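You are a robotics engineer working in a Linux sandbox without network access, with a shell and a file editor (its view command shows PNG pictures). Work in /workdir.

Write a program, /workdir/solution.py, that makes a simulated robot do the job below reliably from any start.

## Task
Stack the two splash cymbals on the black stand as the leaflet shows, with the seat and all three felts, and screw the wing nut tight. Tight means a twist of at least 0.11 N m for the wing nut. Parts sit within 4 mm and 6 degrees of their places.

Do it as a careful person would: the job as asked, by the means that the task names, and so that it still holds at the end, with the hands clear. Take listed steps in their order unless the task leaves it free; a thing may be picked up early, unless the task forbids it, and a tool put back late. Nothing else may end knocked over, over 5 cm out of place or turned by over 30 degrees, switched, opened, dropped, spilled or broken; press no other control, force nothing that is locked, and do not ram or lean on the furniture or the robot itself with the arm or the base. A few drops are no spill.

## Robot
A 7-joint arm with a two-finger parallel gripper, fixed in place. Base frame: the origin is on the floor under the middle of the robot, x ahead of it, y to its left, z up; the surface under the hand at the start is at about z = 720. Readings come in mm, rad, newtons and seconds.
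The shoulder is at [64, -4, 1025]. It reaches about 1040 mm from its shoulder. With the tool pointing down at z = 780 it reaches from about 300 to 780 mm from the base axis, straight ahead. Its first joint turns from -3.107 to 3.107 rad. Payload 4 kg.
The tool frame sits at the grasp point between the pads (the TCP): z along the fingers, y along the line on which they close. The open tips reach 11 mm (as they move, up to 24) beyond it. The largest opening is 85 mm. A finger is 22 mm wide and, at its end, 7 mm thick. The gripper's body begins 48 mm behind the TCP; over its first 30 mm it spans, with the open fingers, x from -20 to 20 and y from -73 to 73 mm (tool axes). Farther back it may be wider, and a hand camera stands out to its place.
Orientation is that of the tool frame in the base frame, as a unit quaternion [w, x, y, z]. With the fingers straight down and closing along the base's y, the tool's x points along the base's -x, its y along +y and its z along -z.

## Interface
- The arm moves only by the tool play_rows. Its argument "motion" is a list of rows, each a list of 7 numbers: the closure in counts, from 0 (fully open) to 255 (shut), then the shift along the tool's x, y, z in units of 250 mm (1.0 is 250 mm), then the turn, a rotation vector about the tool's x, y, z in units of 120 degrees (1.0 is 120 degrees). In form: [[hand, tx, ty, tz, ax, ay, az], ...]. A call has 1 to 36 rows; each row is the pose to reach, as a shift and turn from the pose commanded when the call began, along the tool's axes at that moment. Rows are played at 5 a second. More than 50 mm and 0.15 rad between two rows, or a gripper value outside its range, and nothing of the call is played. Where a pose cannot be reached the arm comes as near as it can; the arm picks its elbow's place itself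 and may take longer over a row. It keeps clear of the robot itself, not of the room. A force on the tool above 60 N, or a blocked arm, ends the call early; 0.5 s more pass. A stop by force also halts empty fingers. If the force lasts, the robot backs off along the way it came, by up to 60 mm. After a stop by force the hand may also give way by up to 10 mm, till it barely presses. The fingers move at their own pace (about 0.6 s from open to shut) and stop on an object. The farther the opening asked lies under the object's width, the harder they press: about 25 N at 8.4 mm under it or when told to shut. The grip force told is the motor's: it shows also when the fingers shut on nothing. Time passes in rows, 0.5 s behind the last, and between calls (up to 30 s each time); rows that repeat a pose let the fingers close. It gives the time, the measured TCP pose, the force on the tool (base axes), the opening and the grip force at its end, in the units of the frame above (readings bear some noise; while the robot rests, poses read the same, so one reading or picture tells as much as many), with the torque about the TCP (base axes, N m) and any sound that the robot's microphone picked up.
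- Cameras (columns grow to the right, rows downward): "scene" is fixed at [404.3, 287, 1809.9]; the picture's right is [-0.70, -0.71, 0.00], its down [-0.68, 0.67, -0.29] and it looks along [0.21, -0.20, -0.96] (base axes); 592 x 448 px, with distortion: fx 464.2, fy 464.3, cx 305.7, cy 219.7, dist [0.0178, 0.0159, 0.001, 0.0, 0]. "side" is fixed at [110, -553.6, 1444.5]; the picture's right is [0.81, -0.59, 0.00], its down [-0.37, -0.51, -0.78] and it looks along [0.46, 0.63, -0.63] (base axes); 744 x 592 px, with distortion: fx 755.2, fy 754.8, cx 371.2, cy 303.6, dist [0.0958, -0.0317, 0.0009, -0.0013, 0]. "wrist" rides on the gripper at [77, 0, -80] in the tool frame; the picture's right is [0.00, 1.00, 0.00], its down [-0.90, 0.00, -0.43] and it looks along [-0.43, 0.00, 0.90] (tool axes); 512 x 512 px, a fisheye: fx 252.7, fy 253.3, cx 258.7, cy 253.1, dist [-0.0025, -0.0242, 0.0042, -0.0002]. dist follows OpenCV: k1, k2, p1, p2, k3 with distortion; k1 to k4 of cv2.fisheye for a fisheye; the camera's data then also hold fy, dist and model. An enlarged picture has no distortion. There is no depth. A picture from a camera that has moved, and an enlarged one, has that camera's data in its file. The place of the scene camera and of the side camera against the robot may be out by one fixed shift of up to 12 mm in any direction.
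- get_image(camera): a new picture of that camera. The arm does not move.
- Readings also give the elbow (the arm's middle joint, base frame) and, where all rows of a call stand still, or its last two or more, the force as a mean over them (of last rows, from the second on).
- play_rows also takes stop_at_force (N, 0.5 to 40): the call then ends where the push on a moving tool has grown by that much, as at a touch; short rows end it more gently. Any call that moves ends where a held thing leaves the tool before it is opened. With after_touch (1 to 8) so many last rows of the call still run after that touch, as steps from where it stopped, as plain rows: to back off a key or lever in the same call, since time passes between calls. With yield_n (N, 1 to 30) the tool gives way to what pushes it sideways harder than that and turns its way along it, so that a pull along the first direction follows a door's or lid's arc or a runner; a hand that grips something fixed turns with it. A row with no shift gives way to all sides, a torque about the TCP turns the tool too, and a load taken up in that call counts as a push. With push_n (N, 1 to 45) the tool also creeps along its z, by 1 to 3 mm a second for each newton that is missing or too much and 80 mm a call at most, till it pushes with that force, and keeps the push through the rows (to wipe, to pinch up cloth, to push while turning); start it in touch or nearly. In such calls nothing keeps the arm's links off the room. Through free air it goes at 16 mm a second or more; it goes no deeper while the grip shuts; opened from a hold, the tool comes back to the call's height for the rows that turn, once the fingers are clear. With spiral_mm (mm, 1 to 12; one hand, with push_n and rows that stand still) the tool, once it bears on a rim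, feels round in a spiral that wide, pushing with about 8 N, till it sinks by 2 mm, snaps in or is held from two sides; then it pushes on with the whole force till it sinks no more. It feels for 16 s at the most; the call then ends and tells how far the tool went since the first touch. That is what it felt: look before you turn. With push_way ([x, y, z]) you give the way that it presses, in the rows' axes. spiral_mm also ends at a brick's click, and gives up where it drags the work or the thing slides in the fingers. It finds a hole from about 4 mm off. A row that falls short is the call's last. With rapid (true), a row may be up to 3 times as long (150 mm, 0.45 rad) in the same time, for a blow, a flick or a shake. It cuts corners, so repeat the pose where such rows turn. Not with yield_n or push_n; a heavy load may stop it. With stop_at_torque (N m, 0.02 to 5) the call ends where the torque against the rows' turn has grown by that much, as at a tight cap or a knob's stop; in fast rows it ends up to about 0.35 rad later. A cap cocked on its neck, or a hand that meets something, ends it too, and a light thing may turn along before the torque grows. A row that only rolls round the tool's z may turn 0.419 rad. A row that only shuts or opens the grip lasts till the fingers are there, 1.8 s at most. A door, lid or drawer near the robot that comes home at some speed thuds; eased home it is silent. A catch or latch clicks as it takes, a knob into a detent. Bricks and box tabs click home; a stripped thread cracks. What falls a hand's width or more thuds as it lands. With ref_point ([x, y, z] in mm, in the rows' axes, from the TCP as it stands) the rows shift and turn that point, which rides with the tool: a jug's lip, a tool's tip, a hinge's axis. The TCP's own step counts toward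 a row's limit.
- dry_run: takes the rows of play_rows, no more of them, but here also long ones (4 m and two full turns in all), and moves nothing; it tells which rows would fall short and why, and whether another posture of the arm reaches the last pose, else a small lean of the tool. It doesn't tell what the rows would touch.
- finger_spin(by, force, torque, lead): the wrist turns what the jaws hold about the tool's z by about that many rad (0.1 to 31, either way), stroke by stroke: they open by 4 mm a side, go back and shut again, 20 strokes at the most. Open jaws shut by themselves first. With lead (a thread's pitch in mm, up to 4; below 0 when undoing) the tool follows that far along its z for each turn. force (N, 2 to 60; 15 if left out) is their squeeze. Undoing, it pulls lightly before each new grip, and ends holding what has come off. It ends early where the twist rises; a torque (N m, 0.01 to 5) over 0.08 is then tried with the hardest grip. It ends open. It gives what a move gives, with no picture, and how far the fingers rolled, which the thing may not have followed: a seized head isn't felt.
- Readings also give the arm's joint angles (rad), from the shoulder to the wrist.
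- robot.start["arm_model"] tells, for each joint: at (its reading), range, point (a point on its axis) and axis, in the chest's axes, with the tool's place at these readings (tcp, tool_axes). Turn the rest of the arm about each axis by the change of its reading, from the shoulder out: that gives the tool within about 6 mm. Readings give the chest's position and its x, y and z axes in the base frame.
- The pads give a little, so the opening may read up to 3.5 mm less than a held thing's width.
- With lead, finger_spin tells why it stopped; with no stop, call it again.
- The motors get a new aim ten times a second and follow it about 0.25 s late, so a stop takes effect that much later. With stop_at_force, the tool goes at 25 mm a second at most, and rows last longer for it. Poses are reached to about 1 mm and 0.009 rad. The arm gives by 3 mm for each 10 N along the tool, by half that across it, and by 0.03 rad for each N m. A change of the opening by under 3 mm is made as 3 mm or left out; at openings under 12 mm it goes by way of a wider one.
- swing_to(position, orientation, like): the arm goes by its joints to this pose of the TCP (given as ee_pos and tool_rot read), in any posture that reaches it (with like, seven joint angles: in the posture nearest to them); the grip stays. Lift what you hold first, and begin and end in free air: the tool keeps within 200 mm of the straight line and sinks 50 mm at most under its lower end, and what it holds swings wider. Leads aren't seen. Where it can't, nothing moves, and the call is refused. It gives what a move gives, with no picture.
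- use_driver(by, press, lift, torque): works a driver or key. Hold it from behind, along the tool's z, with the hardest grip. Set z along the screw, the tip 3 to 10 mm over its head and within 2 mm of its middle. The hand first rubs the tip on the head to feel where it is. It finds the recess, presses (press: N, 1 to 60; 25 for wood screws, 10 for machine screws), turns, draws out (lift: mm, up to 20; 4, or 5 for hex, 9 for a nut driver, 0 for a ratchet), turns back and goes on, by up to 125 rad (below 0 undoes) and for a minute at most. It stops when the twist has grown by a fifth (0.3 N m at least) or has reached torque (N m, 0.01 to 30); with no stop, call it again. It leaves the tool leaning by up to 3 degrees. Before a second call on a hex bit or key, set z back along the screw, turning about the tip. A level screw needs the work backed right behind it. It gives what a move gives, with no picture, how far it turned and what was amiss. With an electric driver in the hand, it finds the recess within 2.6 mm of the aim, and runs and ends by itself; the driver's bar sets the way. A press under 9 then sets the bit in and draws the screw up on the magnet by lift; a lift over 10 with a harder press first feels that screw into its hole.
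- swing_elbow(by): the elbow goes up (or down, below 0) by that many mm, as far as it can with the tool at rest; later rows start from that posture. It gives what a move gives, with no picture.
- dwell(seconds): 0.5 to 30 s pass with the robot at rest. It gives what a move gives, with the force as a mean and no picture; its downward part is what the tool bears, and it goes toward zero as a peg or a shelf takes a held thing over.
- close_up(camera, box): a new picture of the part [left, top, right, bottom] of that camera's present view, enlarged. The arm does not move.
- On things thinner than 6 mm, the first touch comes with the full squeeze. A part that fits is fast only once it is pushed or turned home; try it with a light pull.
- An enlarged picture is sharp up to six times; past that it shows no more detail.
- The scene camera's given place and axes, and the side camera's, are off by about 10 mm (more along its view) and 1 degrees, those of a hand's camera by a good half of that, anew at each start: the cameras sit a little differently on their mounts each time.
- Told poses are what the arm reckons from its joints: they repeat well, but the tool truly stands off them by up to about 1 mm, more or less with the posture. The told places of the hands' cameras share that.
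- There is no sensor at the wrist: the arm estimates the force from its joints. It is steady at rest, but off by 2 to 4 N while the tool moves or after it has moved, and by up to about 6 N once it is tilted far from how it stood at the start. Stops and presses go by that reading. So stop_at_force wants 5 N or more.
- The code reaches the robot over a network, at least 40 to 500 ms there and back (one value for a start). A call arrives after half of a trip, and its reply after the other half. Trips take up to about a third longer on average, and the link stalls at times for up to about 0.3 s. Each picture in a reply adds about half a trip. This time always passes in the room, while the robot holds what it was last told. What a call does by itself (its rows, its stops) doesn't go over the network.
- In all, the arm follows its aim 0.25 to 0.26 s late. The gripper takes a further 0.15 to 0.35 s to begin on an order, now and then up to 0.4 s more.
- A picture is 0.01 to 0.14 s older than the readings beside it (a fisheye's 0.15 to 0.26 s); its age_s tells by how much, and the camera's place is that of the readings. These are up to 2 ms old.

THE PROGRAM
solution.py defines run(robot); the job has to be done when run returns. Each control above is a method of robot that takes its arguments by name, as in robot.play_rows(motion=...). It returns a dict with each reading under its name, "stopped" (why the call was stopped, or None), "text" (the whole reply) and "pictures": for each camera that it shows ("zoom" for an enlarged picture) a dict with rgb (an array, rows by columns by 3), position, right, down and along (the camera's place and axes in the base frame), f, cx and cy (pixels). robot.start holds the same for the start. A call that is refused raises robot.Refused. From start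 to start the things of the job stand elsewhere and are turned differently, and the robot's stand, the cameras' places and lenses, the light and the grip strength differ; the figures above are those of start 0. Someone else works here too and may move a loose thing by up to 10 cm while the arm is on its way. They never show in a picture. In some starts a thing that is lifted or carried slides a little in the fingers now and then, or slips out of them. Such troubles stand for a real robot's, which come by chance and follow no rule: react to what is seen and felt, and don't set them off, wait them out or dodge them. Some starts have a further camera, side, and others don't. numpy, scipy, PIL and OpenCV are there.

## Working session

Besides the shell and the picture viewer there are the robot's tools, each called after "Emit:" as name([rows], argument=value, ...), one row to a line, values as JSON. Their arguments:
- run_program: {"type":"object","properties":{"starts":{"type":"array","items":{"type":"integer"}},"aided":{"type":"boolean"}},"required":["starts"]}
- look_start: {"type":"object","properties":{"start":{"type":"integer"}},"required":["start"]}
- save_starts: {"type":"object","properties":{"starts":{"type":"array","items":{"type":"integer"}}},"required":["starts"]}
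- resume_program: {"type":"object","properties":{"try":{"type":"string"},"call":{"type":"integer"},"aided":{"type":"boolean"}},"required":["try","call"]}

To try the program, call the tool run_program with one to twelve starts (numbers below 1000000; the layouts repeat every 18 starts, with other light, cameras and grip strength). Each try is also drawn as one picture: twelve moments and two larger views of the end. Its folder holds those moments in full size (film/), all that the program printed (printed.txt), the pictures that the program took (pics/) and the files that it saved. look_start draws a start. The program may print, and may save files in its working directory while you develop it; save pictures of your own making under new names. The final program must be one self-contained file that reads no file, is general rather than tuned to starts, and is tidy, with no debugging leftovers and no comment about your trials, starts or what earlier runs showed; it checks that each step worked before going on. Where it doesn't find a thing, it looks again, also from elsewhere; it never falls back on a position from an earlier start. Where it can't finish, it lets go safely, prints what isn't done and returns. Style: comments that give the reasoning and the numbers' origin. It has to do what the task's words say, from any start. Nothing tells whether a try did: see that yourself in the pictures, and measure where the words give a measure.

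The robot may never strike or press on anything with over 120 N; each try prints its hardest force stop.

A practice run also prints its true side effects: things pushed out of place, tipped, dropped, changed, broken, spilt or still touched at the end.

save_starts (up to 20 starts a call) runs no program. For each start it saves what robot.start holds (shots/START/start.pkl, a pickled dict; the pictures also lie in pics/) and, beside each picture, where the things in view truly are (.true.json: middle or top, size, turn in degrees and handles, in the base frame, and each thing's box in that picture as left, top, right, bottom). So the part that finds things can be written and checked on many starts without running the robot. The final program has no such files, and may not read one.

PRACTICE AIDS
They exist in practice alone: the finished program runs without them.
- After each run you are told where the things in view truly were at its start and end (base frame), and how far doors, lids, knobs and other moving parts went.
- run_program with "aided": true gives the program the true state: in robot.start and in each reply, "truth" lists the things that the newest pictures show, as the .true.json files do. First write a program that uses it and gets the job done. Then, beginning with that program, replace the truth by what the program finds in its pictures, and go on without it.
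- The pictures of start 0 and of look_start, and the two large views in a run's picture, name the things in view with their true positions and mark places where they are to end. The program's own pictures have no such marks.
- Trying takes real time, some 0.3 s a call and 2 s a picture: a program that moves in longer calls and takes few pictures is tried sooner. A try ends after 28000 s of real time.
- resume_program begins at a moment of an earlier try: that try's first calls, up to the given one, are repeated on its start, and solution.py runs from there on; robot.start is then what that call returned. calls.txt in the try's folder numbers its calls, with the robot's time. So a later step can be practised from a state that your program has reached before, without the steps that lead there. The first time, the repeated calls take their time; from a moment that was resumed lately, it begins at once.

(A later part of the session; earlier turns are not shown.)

```bash
cd /workdir && wc -l src/*.py && cat src/g_job.py
```

```text
   65 src/a_head.py
   47 src/a_parts.py
   80 src/b_view.py
  216 src/c_rings.py
   76 src/d_calib.py
  236 src/e_arm.py
  219 src/f_bench.py
  680 src/g_job.py
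 1619 total

# ---------------------------------------------------------------- the job

TRAVEL = ROD_TOP + 65.0         # a TCP height at which a held seat still passes over the rod
# From the first pose the hand camera looks straight down on the whole table; the next two
# are a half turn apart, which shows how the camera is mounted.  The rest look behind things.
OVERLOOK = Pose([400, 0, 1060], from_above(0, 25))
MOUNT_LOOKS = (Pose([520, -60, 940], from_above(90)), Pose([520, 60, 940], from_above(-90)))
FAR_LOOKS = (Pose([660, -180, 1020], from_above(-15, 25)), Pose([620, 220, 1020], from_above(20, 25)),
             Pose([360, -200, 1000], from_above(-35, 15)), Pose([360, 200, 1000], from_above(35, 15)))
BOW = 7.3                       # slope of a cymbal near its rim
OVERLAP = 30.0                  # how far the 37 mm long pads reach in from a cymbal's rim
CLEAR = OVERLAP + 24.0          # how far back from there the fingers pass the rim freely


@dataclass
class Grip:
    thing: Thing
    pose: Pose
    opening: float
    lean: float
    room: float


def way_up(pose):
    """How far back along the fingers the travelling height lies."""
    return max(TRAVEL - pose.position[2], 0) / -pose.axes[2, 2]


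def approaches(thing):
    """Groups of ways to take a small part, the best first, as (yaw, lean, roll, degrees askew)."""
    if thing.fallen:
        # Across its wing tips, and with the hand over its top, a fallen nut can be stood up again.
        foot = bearing(-thing.fit.axis)
        for lean, roll in ((15, 0), (5, 0), (50, 180), (42, 180)):
            yield [(foot + off, lean, roll, off) for off in (0, -8, 8)]
    if thing.part is NUT and not thing.fallen:
        # The wings have to stay between the jaws; they have 36 degrees of play there.
        yaws = [(thing.wings + off + half, off) for off in (0, -12, 12, -24, 24) for half in (0, 180)]
    else:
        yaws = [(yaw, 0) for yaw in range(0, 360, 10)]
    for lean in (0, 15, 25, 35, 45, 52, 58):
        yield [(yaw, lean, roll, off) for yaw, off in yaws for roll in ((180, 0) if lean else (180,))]


def plan_grip(bench, thing):
    """The best grip on a small part that leaves room for the hand, or None."""
    part, tight = thing.part, []
    if thing.fallen:
        # One wing may lie on the table, so the finger tips have to skim that.
        spot, width, opening, tips = at(thing.fit.point(16), TABLE), SPAN, SPAN + 16, 0.0
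    else:
        spot, width, opening, tips = thing.fit.foot, part.width, part.opening, part.tips
    hand = hand_points(opening)
    for group in approaches(thing):
        options = []
        for yaw, lean, roll, askew in group:
            # The grip's middle lies 6 mm up the pads; a leaning finger's corner reaches lower.
            height = tips + 11 * np.sin(np.radians(lean)) + 6 * np.cos(np.radians(lean))
            pose = Pose(spot + height * UP, from_above(yaw, lean, roll)).back(tip_reach(width) - 6)
            path = [pose.back(d) for d in np.linspace(0, way_up(pose), 14)]
            if joint_margin(path) > 0:
                carried = part_points(part, Fit(pose.inside(thing.place), pose.axes[2]))
                room = min(bench.room(path, hand, thing), bench.room(path[1:], carried, thing) + 3)
                merit = min(room, 15) + 8 * bench.shows(thing, pose) - abs(posture([pose])[0, 6]) - abs(askew) / 8
                options.append((merit, Grip(thing, pose, opening, lean, room)))
        roomy = [option for option in options if option[1].room > 7]
        if roomy:
            return max(roomy, key=lambda option: option[0])[1]
        tight += [grip for _, grip in options if grip.room > 2.5]
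    return max(tight, key=lambda grip: grip.room - grip.lean / 15, default=None)


class Job:
    def __init__(self, robot):
        self.arm = Arm(robot)
        self.eyes = Eyes(robot, self.arm)
        self.bench = Bench(self.eyes)
        self.load = None        # the thing in the jaws, with its fit in the tool frame
        self.pinched = None     # the pose in which the last cymbal was taken

    # ------------------------------------------------------------ getting about

    def held(self):
        """The load's fit in the base frame."""
        return Fit(self.arm.pose.outside(self.load.fit.foot), self.arm.pose.axes @ self.load.fit.axis)

    def hold(self, part, fit):
        pose = self.arm.pose
        self.load = Thing(part, Fit(pose.inside(fit.foot), fit.axis @ pose.axes))

    def body(self):
        """Points of the hand and its load, in the tool frame."""
        load = [part_points(self.load.part, self.load.fit)] if self.load else []
        return np.concatenate([hand_points(self.arm.width), *load])

    def rise(self):
        """To the travelling height: straight up where that is free, else back along the fingers."""
        aim = self.arm.aim
        if way_up(aim) > 3:
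            path = aim.steps(aim.lifted(TRAVEL), 15)
            free = self.bench.room(path, hand_points(self.arm.width)) > 3 and joint_margin(path) > -0.1
            with suppress(OutOfReach):      # travel() checks the way on from wherever this ends
                self.arm.move(path[-1] if free else aim.back(way_up(aim)))

    def travel(self, goal):
        """Go to a pose above the things, by a detour where the direct way is blocked."""
        arm, bench, body = self.arm, self.bench, self.body()
        if arm.aim.distance(goal) < 60:
            return None if arm.aim.distance(goal) < 3 else arm.move(goal)
        needed = min(15, bench.room([arm.pose], body) - 2, bench.room([goal], body) - 2)
        middle = tool_pose((arm.reply["joint angles"] + posture([goal])[0]) / 2)
        detours = [[middle.moved([-pull, 0, rise])] for pull in (0, 70, 140, 210) for rise in (0, 70)]
        for stops in [[], *detours, [OVERLOOK]]:
            path = swing_path(arm.reply["joint angles"], *posture([*stops, goal]))
            if joint_margin([*stops, goal]) > -0.1 and bench.room(path, body) > needed:
                if all(arm.swing(stop) for stop in [*stops, goal]):
                    return None
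        raise Trouble("no free way for the hand")

    def overlook(self):
        self.travel(OVERLOOK)
        if self.arm.opening < 85:
            self.arm.grip(85)
        self.bench.update(self.eyes.wide())

    def prepare(self):
        """Look the table over and learn how the hand camera is mounted."""
        self.travel(OVERLOOK)
        views = [self.eyes.wide()]
        self.bench.update(views[0])
        for pose in MOUNT_LOOKS:
            self.travel(pose)
            views.append(self.eyes.wide())
        self.eyes.mount["wrist"] = calibrate([view.picture for view in views])
        self.bench = Bench(self.eyes)
        self.bench.update(View(views[-1].picture, self.eyes.mount["wrist"]))

    def lacking(self):
        """The parts that are neither on the stack nor known to be on the table."""
        bench = self.bench
        missing = [part for part in ORDER if len(bench.every(part)) + bench.stack.count(part) < ORDER.count(part)]
        return missing + [STAND] * (bench.stand is None)

    def looks(self):
        """Poses from which to see what the overlook does not: under the large cymbal, and behind things."""
        if LARGE in self.bench.stack and self.bench.stand is not None:
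            ahead = bearing(self.bench.stand - SHOULDER)
            for yaw in ahead + np.array([150, 90, 30, -30, -90, -150]):
                yield Pose(at(self.bench.stand + 130 * rot("z", yaw)[:, 0], TRAVEL), from_above(yaw))
        yield from FAR_LOOKS

    def survey(self):
        """Look the table over, and from other places too for as long as something is not found."""
        self.overlook()
        for pose in self.looks():
            if self.lacking() and joint_margin([pose]) > 0 and self.bench.room([pose], hand_points(85)) > 20:
                self.travel(pose)
                self.bench.update(self.eyes.wide())
        if self.lacking():
            self.bench.clutter = []     # what was dismissed may have been the part after all
        if self.bench.stand is None:
            raise Trouble("the stand is not in sight")

    # ------------------------------------------------------------ the small parts

    def sight(self, thing, search):
        """Find a small part afresh where a grip on it was planned.  Gives how far off that it is."""
        if not self.bench.shows(thing, self.arm.pose):
            return np.zeros(3)
        view = self.eyes.close(thing.place + 15 * UP, thing.part.radius + search + 8)
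        seen, was = self.bench.identify(view, thing.part, thing.place, search), copy(thing)
        if not seen:
            self.bench.forget(thing)
            raise Trouble(f"the {thing.part.name} is no longer where it was")
        thing.fit, thing.wings = seen.fit, seen.wings
        tipped = np.degrees(np.linalg.norm(tipping(seen.fit.axis, was.fit.axis)))
        turned = max(abs(wrap(seen.wings - was.wings, 180)), tipped)
        if gap(seen.place, was.place) > search / 2 or turned > 14:
            raise Trouble(f"the {thing.part.name} has moved")
        return seen.place - was.place

    def pick(self, grip, keep=False):
        """Take a small part up: to the travelling height to keep it, else just off the table."""
        thing, pose, arm, bench = grip.thing, grip.pose, self.arm, self.bench
        part = thing.part
        self.travel(pose.back(way_up(pose)))
        arm.move(pose.back(55), opening=grip.opening)
        pose = pose.moved(self.sight(thing, 14))
        bench.touched.add(part)
        arm.move(pose.back(32))
        if arm.feel(pose, 8) and arm.pose.distance(pose) > 4:
            raise Trouble(f"the fingers met something beside the {part.name}")
        self.sight(thing, 7)
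        bench.things.remove(thing)          # from here on it is held, or has to be sought anew
        if thing.fallen:
            # Slowly, and no farther than for the full squeeze: wings that slip would shoot the nut out.
            arm.play([arm.aim] * 9, SPAN + np.array([9, 6, 3, 0, -3, -6, -9, -9, -9]))
            caught = arm.width > SPAN - 5
        else:
            arm.grip(0)
            caught = 0.6 * part.width < arm.width < part.width + 3      # a felt squashes to 0.7 of its width
        if not caught:
            raise Trouble(f"the jaws missed the {part.name}")
        self.hold(part, thing.fit)
        self.load.fit.foot[1] = 0.0         # the jaws have centred it
        arm.move(pose.back(12), pose.back(way_up(pose) if keep else 45 / -pose.axes[2, 2]), pace=30)

    def holding_pose(self, foot, yaw, tilt=0.0):
        """The pose that has the load's foot at a place, its axis at most so far from upright,
        and the tool turned to a yaw."""
        held = self.held()
        righting = tipping(held.axis, UP) * max(1 - tilt / max(held.tilt, 0.01), 0)
        axes = rotvec(righting) @ self.arm.pose.axes
        axes = rot("z", yaw - bearing(np.cross(axes[:, 1], -UP))) @ axes
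        return Pose(foot - axes @ self.load.fit.foot, axes)

    def plan_yaw(self, foot, rise, tilt=0.0, wrist=0.0, direct=False):
        """The yaw with room for lowering the load to a place, near a wrist angle (rad), or None.
        With direct, the straight way from here to the top of that descent has to be free too."""
        body, hand, options = self.body(), hand_points(self.arm.width + 16), []
        for yaw in range(0, 360, 10):
            pose = self.holding_pose(foot, yaw, tilt)
            path = [pose.moved(z * UP) for z in np.linspace(0, rise, 8)]
            if pose.axes[2, 2] > -0.5 or joint_margin(path) < 0:
                continue
            room = self.bench.room(path, hand[hand[:, 2] < -20])        # the finger tips are meant to come close
            if direct:
                way = self.arm.aim.steps(path[-1], 20)
                smooth = np.abs(np.diff(posture([self.arm.aim, *way]), axis=0)).max() < 0.4
                room = min(room, self.bench.room(way, body) - 5) if smooth and joint_margin(way) > -0.1 else 0
            if room > 2:
                options.append((min(room, 20) - 4 * abs(posture([pose])[0, 6] - wrist), yaw))
        return max(options)[1] if options else None

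    def put_down(self):
        """Stand the load on a free spot, by a low way if there is one.  A nut that was taken up lying is
        turned as far toward upright as the hand can lean; from 30 degrees it drops onto its foot."""
        arm = self.arm
        spot = self.bench.free_spot(at(arm.pose.position, TABLE))
        for low, tilt in [*product([True], range(0, 25, 4)), *product([False], range(0, 140, 4))]:
            foot = spot + (11 * np.sin(np.radians(tilt)) + 17 * max(-np.cos(np.radians(tilt)), 0)) * UP
            yaw = self.plan_yaw(foot, 45 if low else TRAVEL - TABLE, tilt, arm.reply["joint angles"][6], low)
            if yaw is not None:
                break
        else:
            raise Trouble(f"no room to put the {self.load.part.name} down")
        pose = self.holding_pose(foot, yaw, tilt)
        if not low:
            self.rise()
            self.travel(pose.lifted(TRAVEL))
        arm.move(pose.moved(45 * UP), pose.moved(15 * UP))
        arm.feel(pose.moved(0.3 * UP))
        self.let_go(min(max(self.load.part.opening, arm.width + 16), 85))
        self.rise()

    def let_go(self, opening):
        self.load = None
        self.arm.grip(opening)

    def awkward(self):
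        """The parts that would be hard to get at once the large cymbal overhangs the table."""
        if LARGE in self.bench.stack:
            return []
        later = copy(self.bench)
        later.stack = list(ORDER[:-1])
        later.things = [thing for thing in later.things if thing.part is not LARGE]
        return [thing for thing in later.every(FELT) + later.every(NUT) if gap(thing.fit.foot, later.stand) < 260
                for grip in [plan_grip(later, thing)] if not grip or grip.room < 7]

    def take(self, part):
        """Get one such part into an upright grip; one that needs another grip is first set down anew."""
        for _ in range(4):
            grips = [grip for thing in self.bench.every(part) for grip in [plan_grip(self.bench, thing)] if grip]
            if not grips:
                for thing in self.bench.every(part):
                    self.bench.forget(thing)
                raise Trouble(f"no {part.name} is in sight and in reach")
            # Taking the one closest to the robot first clears the way to the cymbals.
            urgent = self.awkward() if len(grips) > 1 else []
            grip = min(grips, key=lambda grip: (grip.thing not in urgent, grip.lean, grip.pose.position[0]))
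            upright = grip.lean == 0 and not grip.thing.fallen
            self.pick(grip, keep=upright)
            if upright:
< truncated lines 295-397 >
...+ 16 * rot("z", yaw)[:, 0]
                foot = pivot - 16 * (rot("z", yaw) @ rot("y", tilt))[:, 0]
                pose, fit = self.pinch(part, foot, yaw, tilt, flip)
                opening = 2 * (pose.position[2] - thing.fit.point(part.rings[0][1])[2] + 6.5)
                path = [pose.back(CLEAR).lifted(z) for z in np.linspace(1000, pose.position[2] + 30, 6)]
                path += [pose.back(d) for d in np.linspace(CLEAR, 0, 4)] + [pose.lifted(z) for z in (850, 900, 940)]
                margin = joint_margin(path)
                if margin > 0:
                    room = bench.room(path, hand_points(opening), thing)
                    takes.append((min(room, 25) + 40 * min(margin, 0.25), room, yaw, flip, pose, fit, opening))
                lay = self.pinch(part, at(bench.stand, bench.level() + 4), yaw, laying, flip)[0]
                path = [lay.lifted(z) for z in (930, 890, 860)] + [lay, lay.back(CLEAR / 2)]
                path += [lay.back(CLEAR).lifted(z) for z in np.linspace(lay.position[2], 1000, 5)]
                margin = joint_margin(path)
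                if margin > 0:
                    hand = hand_points(14)
                    room = bench.room(path, hand[hand[:, 2] < -30], thing)
                    lays.append((min(room, 25) + 40 * min(margin, 0.25), room, yaw, flip, lay))
        pairs = [(take[0] + lay[0] - 0.05 * abs(take[2] - lay[2]), take, lay)
                 for take in takes for lay in lays if take[3] == lay[3] and min(take[1], lay[1]) > 6]
        for _, take, lay in sorted(pairs, key=lambda pair: -pair[0])[:40]:
            swings = swing_path(*posture([lay[4].back(CLEAR).lifted(1000), OVERLOOK, take[4].back(CLEAR).lifted(1000)]))
            carry = take[4].lifted(940).steps(lay[4].lifted(930))
            if bench.room(swings, hand_points(85)) > 10 and joint_margin(carry) > -0.05:
                return take[4], take[5], lay[4], take[6]
        return None

    def aim_scene_camera(self):
        """Correct the scene camera so that it sees the rod's tip where the hand camera did."""
        self.eyes.mount["scene"] = np.zeros(6)
        view = self.eyes.close(at(self.bench.stand, self.bench.level()), 70, "scene")
        tip, below = self.find_rod(view, 45)
        if below.support < 0.35:
            raise Trouble("the stand is not where it was")
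        seen = tip if tip.support > 0.4 else below
        self.eyes.mount["scene"][:3] = at(self.bench.stand - seen.foot, 0) @ view.axes

    def see_cymbal(self, part, guess, search, sags=(0,)):
        """A cymbal at the fingers, which may hang from them by some angle more than guessed.
        The scene camera has it in full view, where the hand camera sees it edge-on."""
        view = self.eyes.close(guess.point(-15), part.radius + search + 8, "scene")
        fits = []
        for sag in sags:
            turn = rotvec(np.radians(sag) * unit(np.cross(UP, self.arm.pose.axes[:, 2])))
            foot = self.arm.pose.position + turn @ (guess.foot - self.arm.pose.position)
            fits.append(find(view, part.rings, Fit(foot, turn @ guess.axis), search, tilt=6.0))
            if fits[-1].support > 0.65:
                break
        return max(fits, key=lambda fit: fit.support), view

    def lift_cymbal(self, part):
        """Take a cymbal off its rest.  Gives the pose in which to lay it on."""
        arm, bench = self.arm, self.bench
        if not bench.every(part):
            raise Trouble(f"the {part.name} is not on its rest")
        thing = bench.every(part)[0]

        def look():
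            return find(self.eyes.close(thing.fit.point(-15), part.radius + 15), part.rings, thing.fit, 6, tilt=2.0)

        self.travel(OVERLOOK)
        thing.fit = look()
        plan = self.plan_cymbal(thing)
        if not plan:
            raise Trouble(f"no room to take the {part.name}")
        take, fit, lay, opening = plan
        self.travel(take.back(CLEAR).lifted(1000))
        arm.move(take.back(CLEAR).lifted(890), opening=opening)
        there = look()
        self.aim_scene_camera()
        before = self.see_cymbal(part, thing.fit, 20)[0]
        if there.support < 0.35 or gap(there.foot, thing.fit.foot) > 8:
            raise Trouble(f"the {part.name} has moved")
        arm.move(take.back(CLEAR))
        if arm.feel(take, 8, 8):
            raise Trouble(f"the fingers met something at the {part.name}")
        if before.support > 0.55 and gap(self.see_cymbal(part, before, 10)[0].foot, before.foot) > 3:
            raise Trouble(f"the {part.name} has moved")
        arm.play([arm.aim] * 11, np.r_[np.linspace(opening, 0, 8), 0, 0, 0])
        if not 0.6 < arm.width < 5:
            raise Trouble(f"the jaws missed the {part.name}")
        bench.things.remove(thing)
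        self.hold(part, fit)
        bench.touched.add(part)
        self.pinched = take
        arm.move(take.moved(24 * UP), pace=6)
        arm.move(take.lifted(940), pace=20)
        return lay

    def see_held_cymbal(self):
        """Measure how the cymbal sits in the jaws; it sags and may slide.  Unseen, it is taken as it was."""
        part, pose = self.load.part, self.arm.pose
        fit, view = self.see_cymbal(part, self.held(), 22, (0, 8, 16, -8))
        if fit.support > 0.38:
            # One picture gives no height, but the rim has to pass between the pads.
            rim = ring_points(fit, part.radius - 10, part.rings[0][1] + 0.8)[0]
            pinched = pose.inside(rim[np.linalg.norm(rim - pose.position, axis=1).argmin()])
            fit.foot = view.slide(fit.foot, fit.foot[2] - pinched[1] * pose.axes[2, 1])
            self.hold(part, fit)

    def centre_cymbal(self, z):
        """Bring the cymbal's hole to a height on the rod's axis; it has 1.25 mm of play on the sleeve."""
        for _ in range(4):
            miss = at(self.bench.stand, z) - self.held().foot
            if np.hypot(*miss[:2]) < 1.2 and abs(miss[2]) < 3:
                return
            self.arm.feel(self.arm.aim.moved(miss))
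            self.see_held_cymbal()

    def lay_cymbal(self, lay):
        arm = self.arm
        arm.move(lay.lifted(930), pace=30)
        self.see_held_cymbal()
        self.centre_cymbal(ROD_TOP + 8)
        for _ in range(3):
            self.centre_cymbal(ROD_TOP - 10)
            arm.feel(arm.aim.moved((self.bench.level() + 4 - self.held().foot[2]) * UP), pace=4)
            self.see_held_cymbal()
            if self.held().foot[2] < SLEEVE_TOP - 2:
                break
        self.leave_cymbal()

    def leave_cymbal(self):
        """The rim sinks onto the lower finger, and slides off it as the hand backs out."""
        self.let_go(max(14, self.arm.opening))
        self.arm.move(self.arm.aim.back(CLEAR), pace=6)
        self.arm.move(self.arm.aim.lifted(1000))

    # ------------------------------------------------------------ the wing nut

    def turn(self, centre, degrees, lead=0.0, **limits):
        """Turn the hand clockwise about the rod, 8 degrees a row."""
        start = self.arm.aim
        turns = np.linspace(0, degrees, int(abs(degrees) / 8) + 2)[1:]
        return self.arm.play([Pose(centre + rot("z", -a) @ (start.position - centre) - lead * a / 360 * UP,
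                                   rot("z", -a) @ start.axes) for a in turns], **limits)

    def find_nut(self):
        """The nut on the rod and its wings, at whichever height down to its seat it fits best."""
        stand, seat = self.bench.stand, self.bench.level(len(ORDER) - 1)
        view = self.eyes.close(at(stand, seat + 17), 38)
        fits = [find(view, NUT.rings, Fit(at(stand, z)), 4, height=3.0) for z in (seat + 1, seat + 6, seat + 11)]
        nut = max(fits, key=lambda fit: fit.support)
        if nut.support < 0.7 or gap(nut.foot, stand) > 6:
            return None
        return Thing(NUT, nut, find_wings(view, nut)[0])

    def screw_down(self):
        """Half turns with the jaws on the nut's body, till it no longer follows them.

        The arm reads a twist only to about 0.2 N m, so the proof is taken from the pads: they slip
        on the round body at 0.3 to 0.5 N m, well over the 0.11 asked for.  That also keeps the last
        turn from straining the thread or dragging the stand round."""
        arm, bench = self.arm, self.bench
        seat = bench.level(len(ORDER) - 1)
        ahead = bearing(bench.stand - SHOULDER)

        def wind_back(nut):
            """Roll the open hand as far back as the wrist allows, with the wings between the jaws."""
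            start, goal = wrap(bearing(arm.aim.axes[:, 0]) - ahead), wrap(nut.wings - ahead - 60, 180) + 60
            place = at(nut.fit.foot, max(nut.fit.foot[2], seat) + 5 + tip_reach(NUT.width))
            count = int(abs(goal - start) / 8) + 2
            arm.play([Pose(place, from_above(ahead + yaw)) for yaw in [*np.linspace(start, goal, count), goal]], 70)
            return goal

        self.travel(Pose(at(bench.stand, TRAVEL), from_above(ahead)))
        arm.grip(70)
        if arm.feel(arm.aim.lifted(ROD_TOP + 24), 9):
            raise Trouble("the fingers met something beside the wing nut")
        nut, resisted = self.find_nut(), False
        for _ in range(36):     # the 9 turns down to the felt take about 18 strokes
            if not nut:
                raise Trouble("the wing nut is not to be seen on the rod")
            stroke = wind_back(nut) + 90
            # Seen from the two ends of a stroke, the camera's errors cancel.
            before = self.find_nut() or nut
            centre = (nut.fit.foot + before.fit.foot) / 2
            bench.stand = at(centre, TABLE)
            arm.move(Pose(at(centre, arm.aim.position[2]), arm.aim.axes))
            arm.grip(0)
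            gripped = abs(arm.width - NUT.width) < 4
            testing = gripped and resisted
            if testing:
                self.turn(centre, 26)       # within the wings' play between the jaws
            elif gripped:
                # A first small turn takes up the joints' friction, which would read as a twist.
                twist = arm.twist
                self.turn(centre, 7)
                # Until the thread has surely taken, the nut is pressed down instead of followed.
                press = {"push_n": 5} if centre[2] > ROD_TOP - 8 else {"lead": PITCH}
                resisted = arm.twist - twist > 0.25 or self.turn(centre, stroke - 7, stop_at_torque=0.22, **press)
            arm.grip(70)
            nut = self.find_nut()
            if testing and nut:
                followed = abs(wrap(before.wings - nut.wings, 180))
                if followed < 11 and centre[2] > seat + 6:
                    raise Trouble("it sticks on the thread")
                if followed < 11:
                    return
                resisted = followed < 19
        raise Trouble("the wing nut does not get tight")

    # ------------------------------------------------------------ the whole

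    def is_on(self, part):
        """Whether the next part lies in its place.  A felt that has caught on the sleeve is freed."""
        arm, bench = self.arm, self.bench
        ahead = bearing(bench.stand - SHOULDER)
        if part in CYMBALS:
            self.travel(OVERLOOK)
        elif np.linalg.norm(arm.pose.position - at(bench.stand, TRAVEL)) > 15:
            self.travel(Pose(at(bench.stand, TRAVEL), from_above(ahead)))
        if part is NUT:
            return self.find_nut() is not None
        for turn in (0, 90, 45, None):
            view = self.eyes.close([at(bench.stand, bench.level()), at(bench.stand, ROD_TOP)], part.radius + 14)
            tip, fit = self.find_rod(view, part=part)
            threaded = part in CYMBALS or (tip.support > 0.35 and gap(tip.foot, fit.foot) < 2.5)
            # Glare may take half of a cymbal's edges.
            clear = fit.support > (0.35 if part in CYMBALS else 0.45)
            if clear and fit.tilt < 10 and threaded and (part is not FELT or is_red(view, fit)):
                return True
            heights = np.arange(bench.level(), SLEEVE_TOP + 5, 4)
            if turn is None or part is not FELT or not any(is_red(view, Fit(at(bench.stand, z))) for z in heights):
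                return False
            # Closing the jaws round it centres it, and it drops as they open.
            pose = Pose(at(bench.stand, SLEEVE_TOP + tip_reach(FELT.width)), from_above(ahead + turn))
            self.travel(pose.lifted(TRAVEL))
            arm.grip(60)
            arm.feel(pose)
            arm.grip(0)
            arm.grip(60)
            arm.move(pose.lifted(TRAVEL))

    def withdraw(self):
        """Get the hand out and up, with anything that it still holds put down."""
        arm = self.arm
        if self.load:
            arm.grip(0)
            if arm.width < 0.6:
                self.load = None
        if arm.pose.axes[2, 2] > -0.5:
            if self.load:
                arm.move(arm.aim.lifted(940), self.pinched.lifted(940), self.pinched.moved(30 * UP), pace=20)
                arm.feel(self.pinched)
            self.leave_cymbal()
            return
        if not self.load and arm.width > arm.opening + 3:
            arm.grip(min(arm.width + 14, 85))
        self.rise()
        if self.load:
            self.put_down()

    def add(self, part):
        """Put the next part on the stack.  After a slip or a miss it is sought and taken again."""
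        for attempt in range(12):
            try:
                if attempt:
                    self.withdraw()
                    self.overlook()
                # A step that was cut short may still have left the part in its place.
                if not (attempt and part in self.bench.touched and part in self.lacking() and self.is_on(part)):
                    self.survey()
                    if part is LARGE:
                        self.gather()
                    if part in CYMBALS:
                        self.lay_cymbal(self.lift_cymbal(part))
                    else:
                        self.take(part)
                        self.thread(part)
                    if not self.is_on(part):
                        raise Trouble("it is not in its place")
                if part is NUT:
                    self.screw_down()
                self.bench.stack.append(part)
                return
            except (Trouble, self.arm.robot.Refused) as trouble:
                print(f"With the {part.name}: {trouble}.  Looking again.")
        raise Trouble(f"the {part.name} could not be put on")


def run(robot):
    job = Job(robot)
    try:
        job.prepare()
        for part in ORDER:
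            job.add(part)
        print("The stack is complete and the wing nut is tight.")
    except (Trouble, robot.Refused) as trouble:
        left = ", ".join(part.name for part in ORDER[len(job.bench.stack):])
        print(f"Stopped: {trouble}.  Not in place: {left}.  The wing nut is not tight.")
    with suppress(Trouble, robot.Refused):
        job.withdraw()
        job.travel(OVERLOOK)
```

```bash
cd /workdir && cat src/a_head.py src/a_parts.py src/e_arm.py; cat mk.sh; ls
```

```text
"""Stack two splash cymbals on their stand and tighten the wing nut.

The leaflet's order is: seat (disc down), felt, large cymbal (bell up), felt,
small cymbal (bell up), felt, wing nut.  Every part is a body of revolution, so
one routine finds them all: it fits their circular edges in the pictures.  A part
and the rod are measured in the same picture just before they meet, so that the
camera's errors and any slide in the fingers drop out.

Lengths are in mm and angles in degrees, unless a comment says otherwise.
"""
from contextlib import suppress
from copy import copy
from dataclasses import dataclass
from itertools import product

import cv2
import numpy as np
from scipy.optimize import least_squares
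from scipy.spatial.transform import Rotation

UP = np.array([0.0, 0.0, 1.0])
TABLE = 720.0                   # height of the table top, from the task's text


class Trouble(Exception):
    """A step did not go as it should."""


class OutOfReach(Trouble):
    """The arm fell short of a pose."""


def rot(axis, degrees):
    return Rotation.from_euler(axis, degrees, degrees=True).as_matrix()


def rotvec(vector):
    return Rotation.from_rotvec(vector).as_matrix()


def unit(vector):
    return vector / np.linalg.norm(vector, axis=-1, keepdims=True)


def tipping(start, goal):
    """The shortest turn, as a rotation vector, from one direction to another."""
    return np.cross(start, goal) / max(np.sinc(np.arccos(np.clip(start @ goal, -1, 1)) / np.pi), 0.01)


def at(place, z):
    return np.array([place[0], place[1], z], float)


def gap(a, b):
    """Distance between two places, seen from above."""
    return float(np.hypot(a[0] - b[0], a[1] - b[1]))


def bearing(vector):
    return float(np.degrees(np.arctan2(vector[1], vector[0])))


def wrap(angle, period=360.0):
    return (angle + period / 2) % period - period / 2


# ---------------------------------------------------------------- the parts
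# All sizes were measured in enlarged pictures.  Heights count from a part's foot, the face
# that it rests on; a cymbal's foot is the underside of its bell.

WHOLE, NEAR = "whole", "near half"


@dataclass(frozen=True)
class Part:
    name: str
    rings: tuple                # circular edges: (radius, height, how much of it shows)
    solids: tuple               # cylinders that enclose it: (radius, from, to)
    rise: float = 0.0           # how much higher the next part lies on the stack
    width: float = 0.0          # where the jaws take it
    opening: float = 0.0        # of the jaws, to go round it
    tips: float = 0.0           # height of the finger tips when they hold it

    @property
    def radius(self):
        return max(radius for radius, _, _ in self.solids)


STAND = Part("stand", ((69.7, 9.0, WHOLE), (12.4, 85.0, WHOLE)),
             ((70, 0, 12), (40, 0, 20), (13, 0, 85), (6, 0, 151)), rise=85.0)
ROD_TIP = ((3.15, 0.0, WHOLE),)
ROD_TOP = TABLE + 151.0
SLEEVE_TOP = TABLE + 131.0      # of the seat, once it is on the stand
PITCH = 1.25                    # of the rod's thread
REST = Part("rest", (), ((50, 0, 15), (17, 0, 70), (6, 0, 80)), rise=69.6)

SEAT = Part("seat", ((20.0, 8.0, WHOLE), (6.25, 46.0, WHOLE), (4.55, 46.0, WHOLE), (20.0, 0.0, NEAR)),
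            ((20, 0, 8), (6.5, 0, 46)), rise=8.0, width=12.5, opening=30, tips=20)
FELT = Part("felt", ((19.0, 12.7, WHOLE), (7.5, 12.7, WHOLE), (19.0, 0.0, NEAR)),
            ((19, 0, 13),), rise=12.7, width=38, opening=54, tips=3.5)
NUT = Part("wing nut", ((10.55, 17.0, WHOLE), (4.3, 17.0, WHOLE)),
           ((11, 0, 17), (26, 4, 25)), width=22, opening=38, tips=3.0)
SPAN = 50.0                     # of the nut, over its wings
# A wing's outline as (radius, height), from the top of the body round to its foot.
WING = ((10.0, 17.0), (15.0, 25.2), (22.5, 25.0), (25.0, 21.5), (23.6, 10.0), (11.0, 2.5))
LARGE = Part("large cymbal", ((100.0, -21.0, WHOLE), (7.5, 1.3, WHOLE)),
             ((100, -22, -17), (75, -18, -13), (39, -14, 2)), rise=1.5)
SMALL = Part("small cymbal", ((76.0, -18.0, WHOLE), (7.5, 1.3, WHOLE)),
             ((76, -19, -13), (39, -14, 2)), rise=1.5)
CYMBALS = (LARGE, SMALL)
ORDER = (SEAT, FELT, LARGE, FELT, SMALL, FELT, NUT)


# ---------------------------------------------------------------- poses and reach

class Pose:
    """A place of the TCP and the tool's axes there."""

    def __init__(self, position, axes):
        self.position, self.axes = np.array(position, float), np.array(axes, float)

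    def moved(self, shift):
        return Pose(self.position + shift, self.axes)

    def back(self, distance):
        return self.moved(-distance * self.axes[:, 2])

    def lifted(self, z):
        return Pose(at(self.position, z), self.axes)

    def rolled(self, degrees):
        return Pose(self.position, self.axes @ rot("z", degrees))

    def outside(self, points):
        """Points of the tool frame, in the base frame."""
        return points @ self.axes.T + self.position

    def inside(self, points):
        return (points - self.position) @ self.axes

    def distance(self, other):
        """The way to another pose, with a degree counted as 3 mm."""
        turn = np.degrees(Rotation.from_matrix(self.axes.T @ other.axes).magnitude())
        return max(np.linalg.norm(other.position - self.position), 3 * turn)

    def steps(self, goal, pace=40.0, turn=7.5):
        """Evenly spaced poses on the straight way to a goal, which is the last of them."""
        shift = goal.position - self.position
        spin = Rotation.from_matrix(self.axes.T @ goal.axes).as_rotvec()
        count = int(max(np.linalg.norm(shift) / pace, np.degrees(np.linalg.norm(spin)) / turn)) + 1
        shares = np.arange(1, count + 1)[:, None] / count
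        return [Pose(self.position + k * shift, self.axes @ r) for k, r in zip(shares, rotvec(shares * spin))]


def from_above(yaw, lean=0.0, roll=180.0):
    """Fingers down, leaning toward yaw; with roll 180 the camera is on the side of yaw."""
    return rot("z", yaw) @ rot("y", 180 - lean) @ rot("z", roll)


def from_aside(yaw, pitch, flip):
    """Fingers toward yaw and pitched down, one above the other; flip 1 has the camera on the left."""
    return rot("z", yaw) @ rot("y", pitch) @ np.array([[0, 0, 1], [flip, 0, 0], [0, flip, 0]])


# The arm, after robot.start["arm_model"]: shoulder, link lengths, and joint ranges (rad) less
# a margin.  The plans keep the elbow straight above the line from shoulder to wrist.
SHOULDER = np.array([60.0, 0.0, 1025.0])
UPPER_ARM, FOREARM, HAND = 420.8, 314.4, 309.5
JOINTS_FROM = np.array([-2.0, -1.5, -1.0, 0.3, -2.8, -1.92, -2.8])
JOINTS_TO = np.array([2.0, 2.0, 1.0, 2.44, 2.8, 1.92, 2.8])


def posture(poses):
    """Joint angles for each pose; the wrist bends down for grips from above, else up."""
    axes = np.array([p.axes for p in poses])
    wrist = np.array([p.position for p in poses]) - HAND * axes[:, :, 2] - SHOULDER
    swing = np.arctan2(wrist[:, 1], wrist[:, 0])
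    cosine = ((wrist ** 2).sum(1) - UPPER_ARM ** 2 - FOREARM ** 2) / (2 * UPPER_ARM * FOREARM)
    elbow = np.arccos(np.clip(cosine, -1, 1))
    lift = (np.arctan2(np.hypot(wrist[:, 0], wrist[:, 1]), wrist[:, 2])
            - np.arctan2(FOREARM * np.sin(elbow), UPPER_ARM + FOREARM * np.cos(elbow)))
    forearm = Rotation.from_euler("ZY", np.column_stack([swing, lift + elbow])).as_matrix()
    rest = forearm.transpose(0, 2, 1) @ axes
    bend = np.where(axes[:, 2, 2] < -0.5, 1.0, -1.0)
    return np.column_stack([
        swing, lift, 0 * lift, elbow, -np.arctan2(bend * rest[:, 1, 2], bend * rest[:, 0, 2]),
        bend * np.arccos(np.clip(rest[:, 2, 2], -1, 1)),
        np.arctan2(bend * rest[:, 2, 1], bend * rest[:, 2, 0])])


def joint_margin(poses):
    """How far (rad) the joints stay inside their ranges at these poses, and the wrist from being
    straight, where it would have to spin.  Below 0 they don't."""
    joints = posture(poses)
    return float(min(np.minimum(joints - JOINTS_FROM, JOINTS_TO - joints).min(), np.abs(joints[:, 5]).min() - 0.15))


def tool_pose(q):
    """The pose that seven joint angles give."""
    upper = Rotation.from_euler("ZYZ", [q[0], q[1], -q[2]]).as_matrix()
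    fore = upper @ rotvec([0, q[3], 0])
    axes = fore @ Rotation.from_euler("ZYZ", [-q[4], q[5], np.pi - q[6]]).as_matrix()
    return Pose(SHOULDER + UPPER_ARM * upper[:, 2] + FOREARM * fore[:, 2] + HAND * axes[:, 2], axes)


def swing_path(*postures):
    """The poses that the tool passes when the joints turn evenly from posture to posture."""
    return [tool_pose(q) for a, b in zip(postures, postures[1:]) for q in np.linspace(a, b, 16)]


CAMERA = np.array([[77.0, 0.0, -80.0]])     # the hand camera's place in the tool frame


def tip_reach(opening):
    """How far the finger tips stand beyond the TCP: 24 when shut, 11 when wide open."""
    return 24.0 - 13.0 * (opening / 85.0) ** 3


def hand_points(opening):
    """Points on the hand's surface in the tool frame, from the task's text and pictures of it."""
    half, tip, knuckle = opening / 2, tip_reach(opening), min(62 + 0.17 * opening, 73)
    outline = np.array([(11, half, tip - 37), (11, half, tip), (11, half + 7, tip), (11, half + 12.5, tip - 7),
                        (11, half + 12.5, tip - 37), (14, min(half + 32, 73), tip - 51), (20, knuckle, -62),
                        (20, knuckle, -80), (30, 40, -100)])
    edge = np.concatenate([np.linspace(a, b, 5) for a, b in zip(outline, outline[1:])])
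    points = [edge * (x, y, 1) for x in (-1, -0.33, 0.33, 1) for y in (-1, 1)]
    boxes = (((-20, -37, -60), (20, 37, -48)), ((40, -15, -117), (98, 15, -84)),     # palm, camera
             ((-54, -17, -121), (-34, 17, -84)), ((20, -45, -165), (80, 45, -138)))  # plug, wrist module
    for low, high in boxes:
        points.append(np.stack(np.meshgrid(*np.linspace(low, high, 4).T), -1).reshape(-1, 3))
    points += [ring_points(Fit([0, 0, z]), 46, 0, 12)[0] for z in range(-350, -90, 25)]
    return np.concatenate(points)


def part_points(part, fit):
    return np.concatenate([ring_points(fit, radius, height, 12 if radius < 30 else 36)[0]
                           for radius, *heights in part.solids for height in heights])


# ---------------------------------------------------------------- the robot

class Arm:
    """Motion in absolute poses, on top of the robot's relative rows."""

    def __init__(self, robot):
        self.robot = robot
        self.opening = 85.0
        self.read(robot.start)

    def read(self, reply):
        w, x, y, z = reply["tool_rot"]
        self.reply = reply
        self.pose = self.aim = Pose(reply["ee_pos"], Rotation.from_quat([x, y, z, w]).as_matrix())

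    def play(self, poses, openings=None, **limits):
        """Pass through poses, a row each.  Tells whether a touch that was asked for stopped it."""
        openings = np.broadcast_to(self.opening if openings is None else openings, len(poses))
        first, shortfalls = 0, 0
        while first < len(poses):
            batch, start = poses[first:first + 36], self.aim
            rows = [[255 * (1 - opening / 85), *start.inside(pose.position) / 250,
                     *Rotation.from_matrix(start.axes.T @ pose.axes).as_rotvec(degrees=True) / 120]
                    for pose, opening in zip(batch, openings[first:])]
            self.opening = float(openings[first + len(batch) - 1])
            self.read(self.robot.play_rows(motion=np.round(rows, 5).tolist(), **limits))
            if self.reply["stopped"]:
                if limits and "left the tool" not in self.reply["stopped"]:
                    return True
                raise Trouble(self.reply["stopped"])
            miss = self.pose.position - batch[-1].position
            if "push_n" in limits:
                first += len(batch)
            elif np.linalg.norm(miss) < 7:
                # Rows count from the commanded pose, which readings show only through a scatter.
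                twist = Rotation.from_matrix(batch[-1].axes.T @ self.pose.axes).as_rotvec()
                self.aim = Pose(batch[-1].position + 0.25 * miss, batch[-1].axes @ rotvec(0.25 * twist))
                first += len(batch)
            elif shortfalls < 2:
                # A row that falls short ends the call: take the path up again where the arm is.
                first += int(np.argmin([self.pose.distance(pose) for pose in batch]))
                shortfalls += 1
            else:
                raise OutOfReach("the arm fell short of its pose")
        return False

    def move(self, *goals, pace=40.0, opening=None):
        """Go through free air; a last row at rest lets the arm settle for a picture."""
        path = [self.aim]
        for goal in goals:
            path += path[-1].steps(goal, pace)
        self.play(path[1:] + path[-1:], opening)

    def feel(self, goal, force=6.0, pace=5.0):
        """Go slowly; tells whether something was met on the way."""
        return self.play(self.aim.steps(goal, pace), stop_at_force=force)

    def grip(self, opening):
        try:
            self.play([self.aim] * 3, opening)
        except Trouble:         # a felt that gives way is at times reported as lost
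            self.play([self.aim] * 3, opening)

    def swing(self, goal):
        """Go by the joints, which also puts the elbow where the plans expect it.  Tells if it could."""
        x, y, z, w = Rotation.from_matrix(goal.axes).as_quat().tolist()
        try:
            self.read(self.robot.swing_to(position=goal.position.tolist(), orientation=[w, x, y, z],
                                          like=posture([goal])[0].tolist()))
        except self.robot.Refused:
            return False
        if self.reply["stopped"]:
            raise Trouble(self.reply["stopped"])
        return True

    @property
    def width(self):
        return self.reply["gripper_width"]

    @property
    def twist(self):
        """Torque against a clockwise turn (N m); it bears an offset, so only its changes count."""
        return self.reply["torque"][2]


class Eyes:
    """Pictures from the hand camera and the scene camera, with their corrections."""

    def __init__(self, robot, arm):
        self.robot, self.arm, self.home = robot, arm, arm.pose
        self.mount = {"wrist": np.zeros(6), "scene": np.zeros(6)}

    def wide(self, camera="wrist"):
        return View(self.robot.get_image(camera=camera)["pictures"][camera], self.mount[camera])

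    def close(self, spots, radius, camera="wrist"):
        """An enlarged picture that takes in everything within a radius of some spots."""
        lens = View(self.robot.start["pictures"][camera], self.mount[camera])
        points = np.concatenate([ring_points(Fit(spot), radius, 0, 16)[0] for spot in np.atleast_2d(spots)])
        if camera == "wrist":
            points = self.home.outside(self.arm.pose.inside(points))
        pixels = lens.project(points)
        size = np.array(lens.colours.shape[1::-1])
        half = np.maximum(np.ptp(pixels, axis=0) / 2, size / 14)     # sharp up to six times
        middle = np.clip((pixels.max(0) + pixels.min(0)) / 2, size / 14, size * 13 / 14)
        box = np.r_[np.maximum(middle - half, 0), np.minimum(middle + half, size)]
        reply = self.robot.close_up(camera=camera, box=[int(round(v)) for v in box])
        return View(reply["pictures"]["zoom"], self.mount[camera])

#!/bin/bash
cd /workdir; cat src/*.py > main.py
if [ "$1" = final ]; then cp main.py solution.py; else cat main.py dev_tail.py $1 > solution.py; fi
python3 -c "import ast;ast.parse(open('solution.py').read())" && wc -l solution.py
chk.py
cym.py
dev_tail.py
devlib.py
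drops.py
edit.py
exp.py
exp1.py
exp_post.py
lg.sh
lib0.py
m2.py
m3.py
main.py
meas.py
mk.sh
pics
runs
shots
sl.sh
slid.py
solution.py
src
src_v1
src_v2
start0
t1.py
t10.py
t11.py
t12.py
t13.py
t14.py
t15.py
t16.py
t17.py
t2.py
t3.py
t4.py
t5.py
t6.py
t7.py
t8.py
t9.py
tmp
tools_m.py
x_drop.py
x_felt.py
x_nut.py
```

```bash
cd /workdir && sed -n 292,400p src/g_job.py
```

```text
        for _ in range(3):
            grip = next(filter(None, (plan_grip(self.bench, thing) for thing in self.awkward())), None)
            if not grip:
                return
            self.pick(grip)
            self.put_down()
            self.overlook()

    def find_rod(self, view, search=10.0, part=None):
        """The rod's tip, found by way of the uppermost part or of one that should lie on that."""
        stack = self.bench.stack
        z = self.bench.level() if part else self.bench.level(len(stack) - 1) if stack else TABLE
        part = part or (stack[-1] if stack else STAND)
        # Alone, a cymbal's hole would fit the sleeve's rim too, so all rings are first sought together.
        column = [(3.15, ROD_TOP - z, WHOLE)] + [(6.25, SLEEVE_TOP - z, WHOLE)] * (part in CYMBALS)
        rough = find(view, (*part.rings, *column), Fit(at(self.bench.stand, z)), search)
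        below = find(view, part.rings, rough, 2.0, tilt=0.01 if part is STAND else 3.0)
        return find(view, ROD_TIP, Fit(at(below.foot, ROD_TOP)), 2.5), below

    def line_up(self, yaw):
        """Hover over the rod and measure it and the load in one picture.  Gives the rod's tip."""
        part, arm = self.load.part, self.arm
        for _ in range(3):
            # From 50 mm above the tip and 10 mm behind it, the hand camera sees it past the load.
            hover = self.holding_pose(at(self.bench.stand, ROD_TOP + 50), yaw)
            self.travel(hover.moved(-10 * hover.axes[:, 0]))
            expected = self.held()
            view = self.eyes.close([expected.point(part.solids[-1][2]), expected.foot,
                                    at(self.bench.stand, self.bench.level())], 28)
            tip, below = self.find_rod(view)
            if tip.support < 0.4 or below.support < 0.35:
                raise Trouble("the rod is not where it was")
            self.bench.stand = at(tip.foot, TABLE)
            squash = (arm.width - 0.5) / part.width if part is FELT else 1.0
            # Its apparent size tells the height only roughly, so a slide has to show clearly to count.
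            fit = max((find(view.unsquashed(arm.pose, squash), part.rings, Fit(expected.point(slide), expected.axis),
                            8, tilt=6.0, height=1.5) for slide in (0, 3, -3, 6, -6, 9)),
                      key=lambda fit: fit.support - 0.015 * abs(fit.foot[2] - expected.foot[2]))
            if fit.support < 0.5:
                raise Trouble(f"the {part.name} is not in the fingers as it was")
            self.hold(part, fit)
            self.load.fit.foot[1] *= squash
            if fit.tilt < 3:
                return tip.foot
        raise Trouble(f"the {part.name} won't stay upright")

    def thread(self, part):
        """Put the held seat, felt or nut over the rod."""
        arm = self.arm
        # A squashed felt does not pass the seat's sleeve; it drops home once it is let go there.
        # The nut slides 5.5 mm down the rod till its thread stops it.
        end = {SEAT: self.bench.level() + 0.5, FELT: SLEEVE_TOP + 1, NUT: ROD_TOP - 8}[part]
        # The nut starts with the wrist wound back, so that it gets most of a turn in one go.
        yaw = self.plan_yaw(at(self.bench.stand, end), ROD_TOP + 50 - end, wrist=2.6 if part is NUT else 0.0)
        if yaw is None:
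            raise Trouble("no room for the hand at the stand")
        caught = ROD_TOP - 3 if part is NUT else end + 8       # a part that stops higher is not on the rod
        for _ in range(3):
            tip = self.line_up(yaw)
            over = self.holding_pose(tip, yaw, 1.0)        # a measured tilt is good to a degree
            arm.move(over.moved(20 * UP), over.moved(6 * UP))
            arm.feel(over.moved((end - ROD_TOP) * UP))
            if self.held().foot[2] > caught and part is not FELT:      # a felt would slide in the fingers
                arm.play([arm.aim] * 2, push_n=8, spiral_mm=4)
                if end + 2 < self.held().foot[2] < ROD_TOP - 6:
                    arm.feel(arm.aim.moved((end - self.held().foot[2]) * UP))
            if self.held().foot[2] < caught:
                break
            arm.move(arm.aim.moved((ROD_TOP + 30 - self.held().foot[2]) * UP))
        else:
            raise Trouble(f"the {part.name} does not go onto the rod")
        if part is NUT:
            self.turn(self.held().foot, np.degrees(posture([arm.aim])[0, 6] + 2.6), push_n=5)
        self.let_go(60 if part is NUT else part.opening)
        arm.move(arm.aim.lifted(TRAVEL))

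    # ------------------------------------------------------------ the cymbals

    @staticmethod
    def pinch(part, foot, yaw, tilt, flip):
        """The pose that holds a cymbal by its rim, the near side raised by a tilt, and the cymbal's fit."""
        lean = rot("z", yaw) @ rot("y", tilt)
        rim = foot + lean @ [-part.radius, 0, part.rings[0][1] - 0.5]
        return Pose(rim, from_aside(yaw, tilt - BOW, flip)).back(tip_reach(0) - OVERLAP), Fit(foot, lean[:, 2])

    def plan_cymbal(self, thing):
        """From which side to take a cymbal and from which to lay it on, as (take, its fit, lay, opening).

        The rim is too close to the table for a level hand, so the jaws close with the hand a
        little high: the lower finger tips the cymbal about the far edge of its rest's column."""
        part, bench = thing.part, self.bench
        tilt, laying = (12.0, 8.0) if part is LARGE else (15.0, 9.5)
        takes, lays = [], []
        for yaw in range(-100, 101, 5):
            for flip in (1, -1):
                pivot = thing.fit.foot + 16 * rot("z", yaw)[:, 0]
                foot = pivot - 16 * (rot("z", yaw) @ rot("y", tilt))[:, 0]
                pose, fit = self.pinch(part, foot, yaw, tilt, flip)
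                opening = 2 * (pose.position[2] - thing.fit.point(part.rings[0][1])[2] + 6.5)
                path = [pose.back(CLEAR).lifted(z) for z in np.linspace(1000, pose.position[2] + 30, 6)]
                path += [pose.back(d) for d in np.linspace(CLEAR, 0, 4)] + [pose.lifted(z) for z in (850, 900, 940)]
                margin = joint_margin(path)
                if margin > 0:
                    room = bench.room(path, hand_points(opening), thing)
                    takes.append((min(room, 25) + 40 * min(margin, 0.25), room, yaw, flip, pose, fit, opening))
                lay = self.pinch(part, at(bench.stand, bench.level() + 4), yaw, laying, flip)[0]
                path = [lay.lifted(z) for z in (930, 890, 860)] + [lay, lay.back(CLEAR / 2)]
                path += [lay.back(CLEAR).lifted(z) for z in np.linspace(lay.position[2], 1000, 5)]
                margin = joint_margin(path)
```

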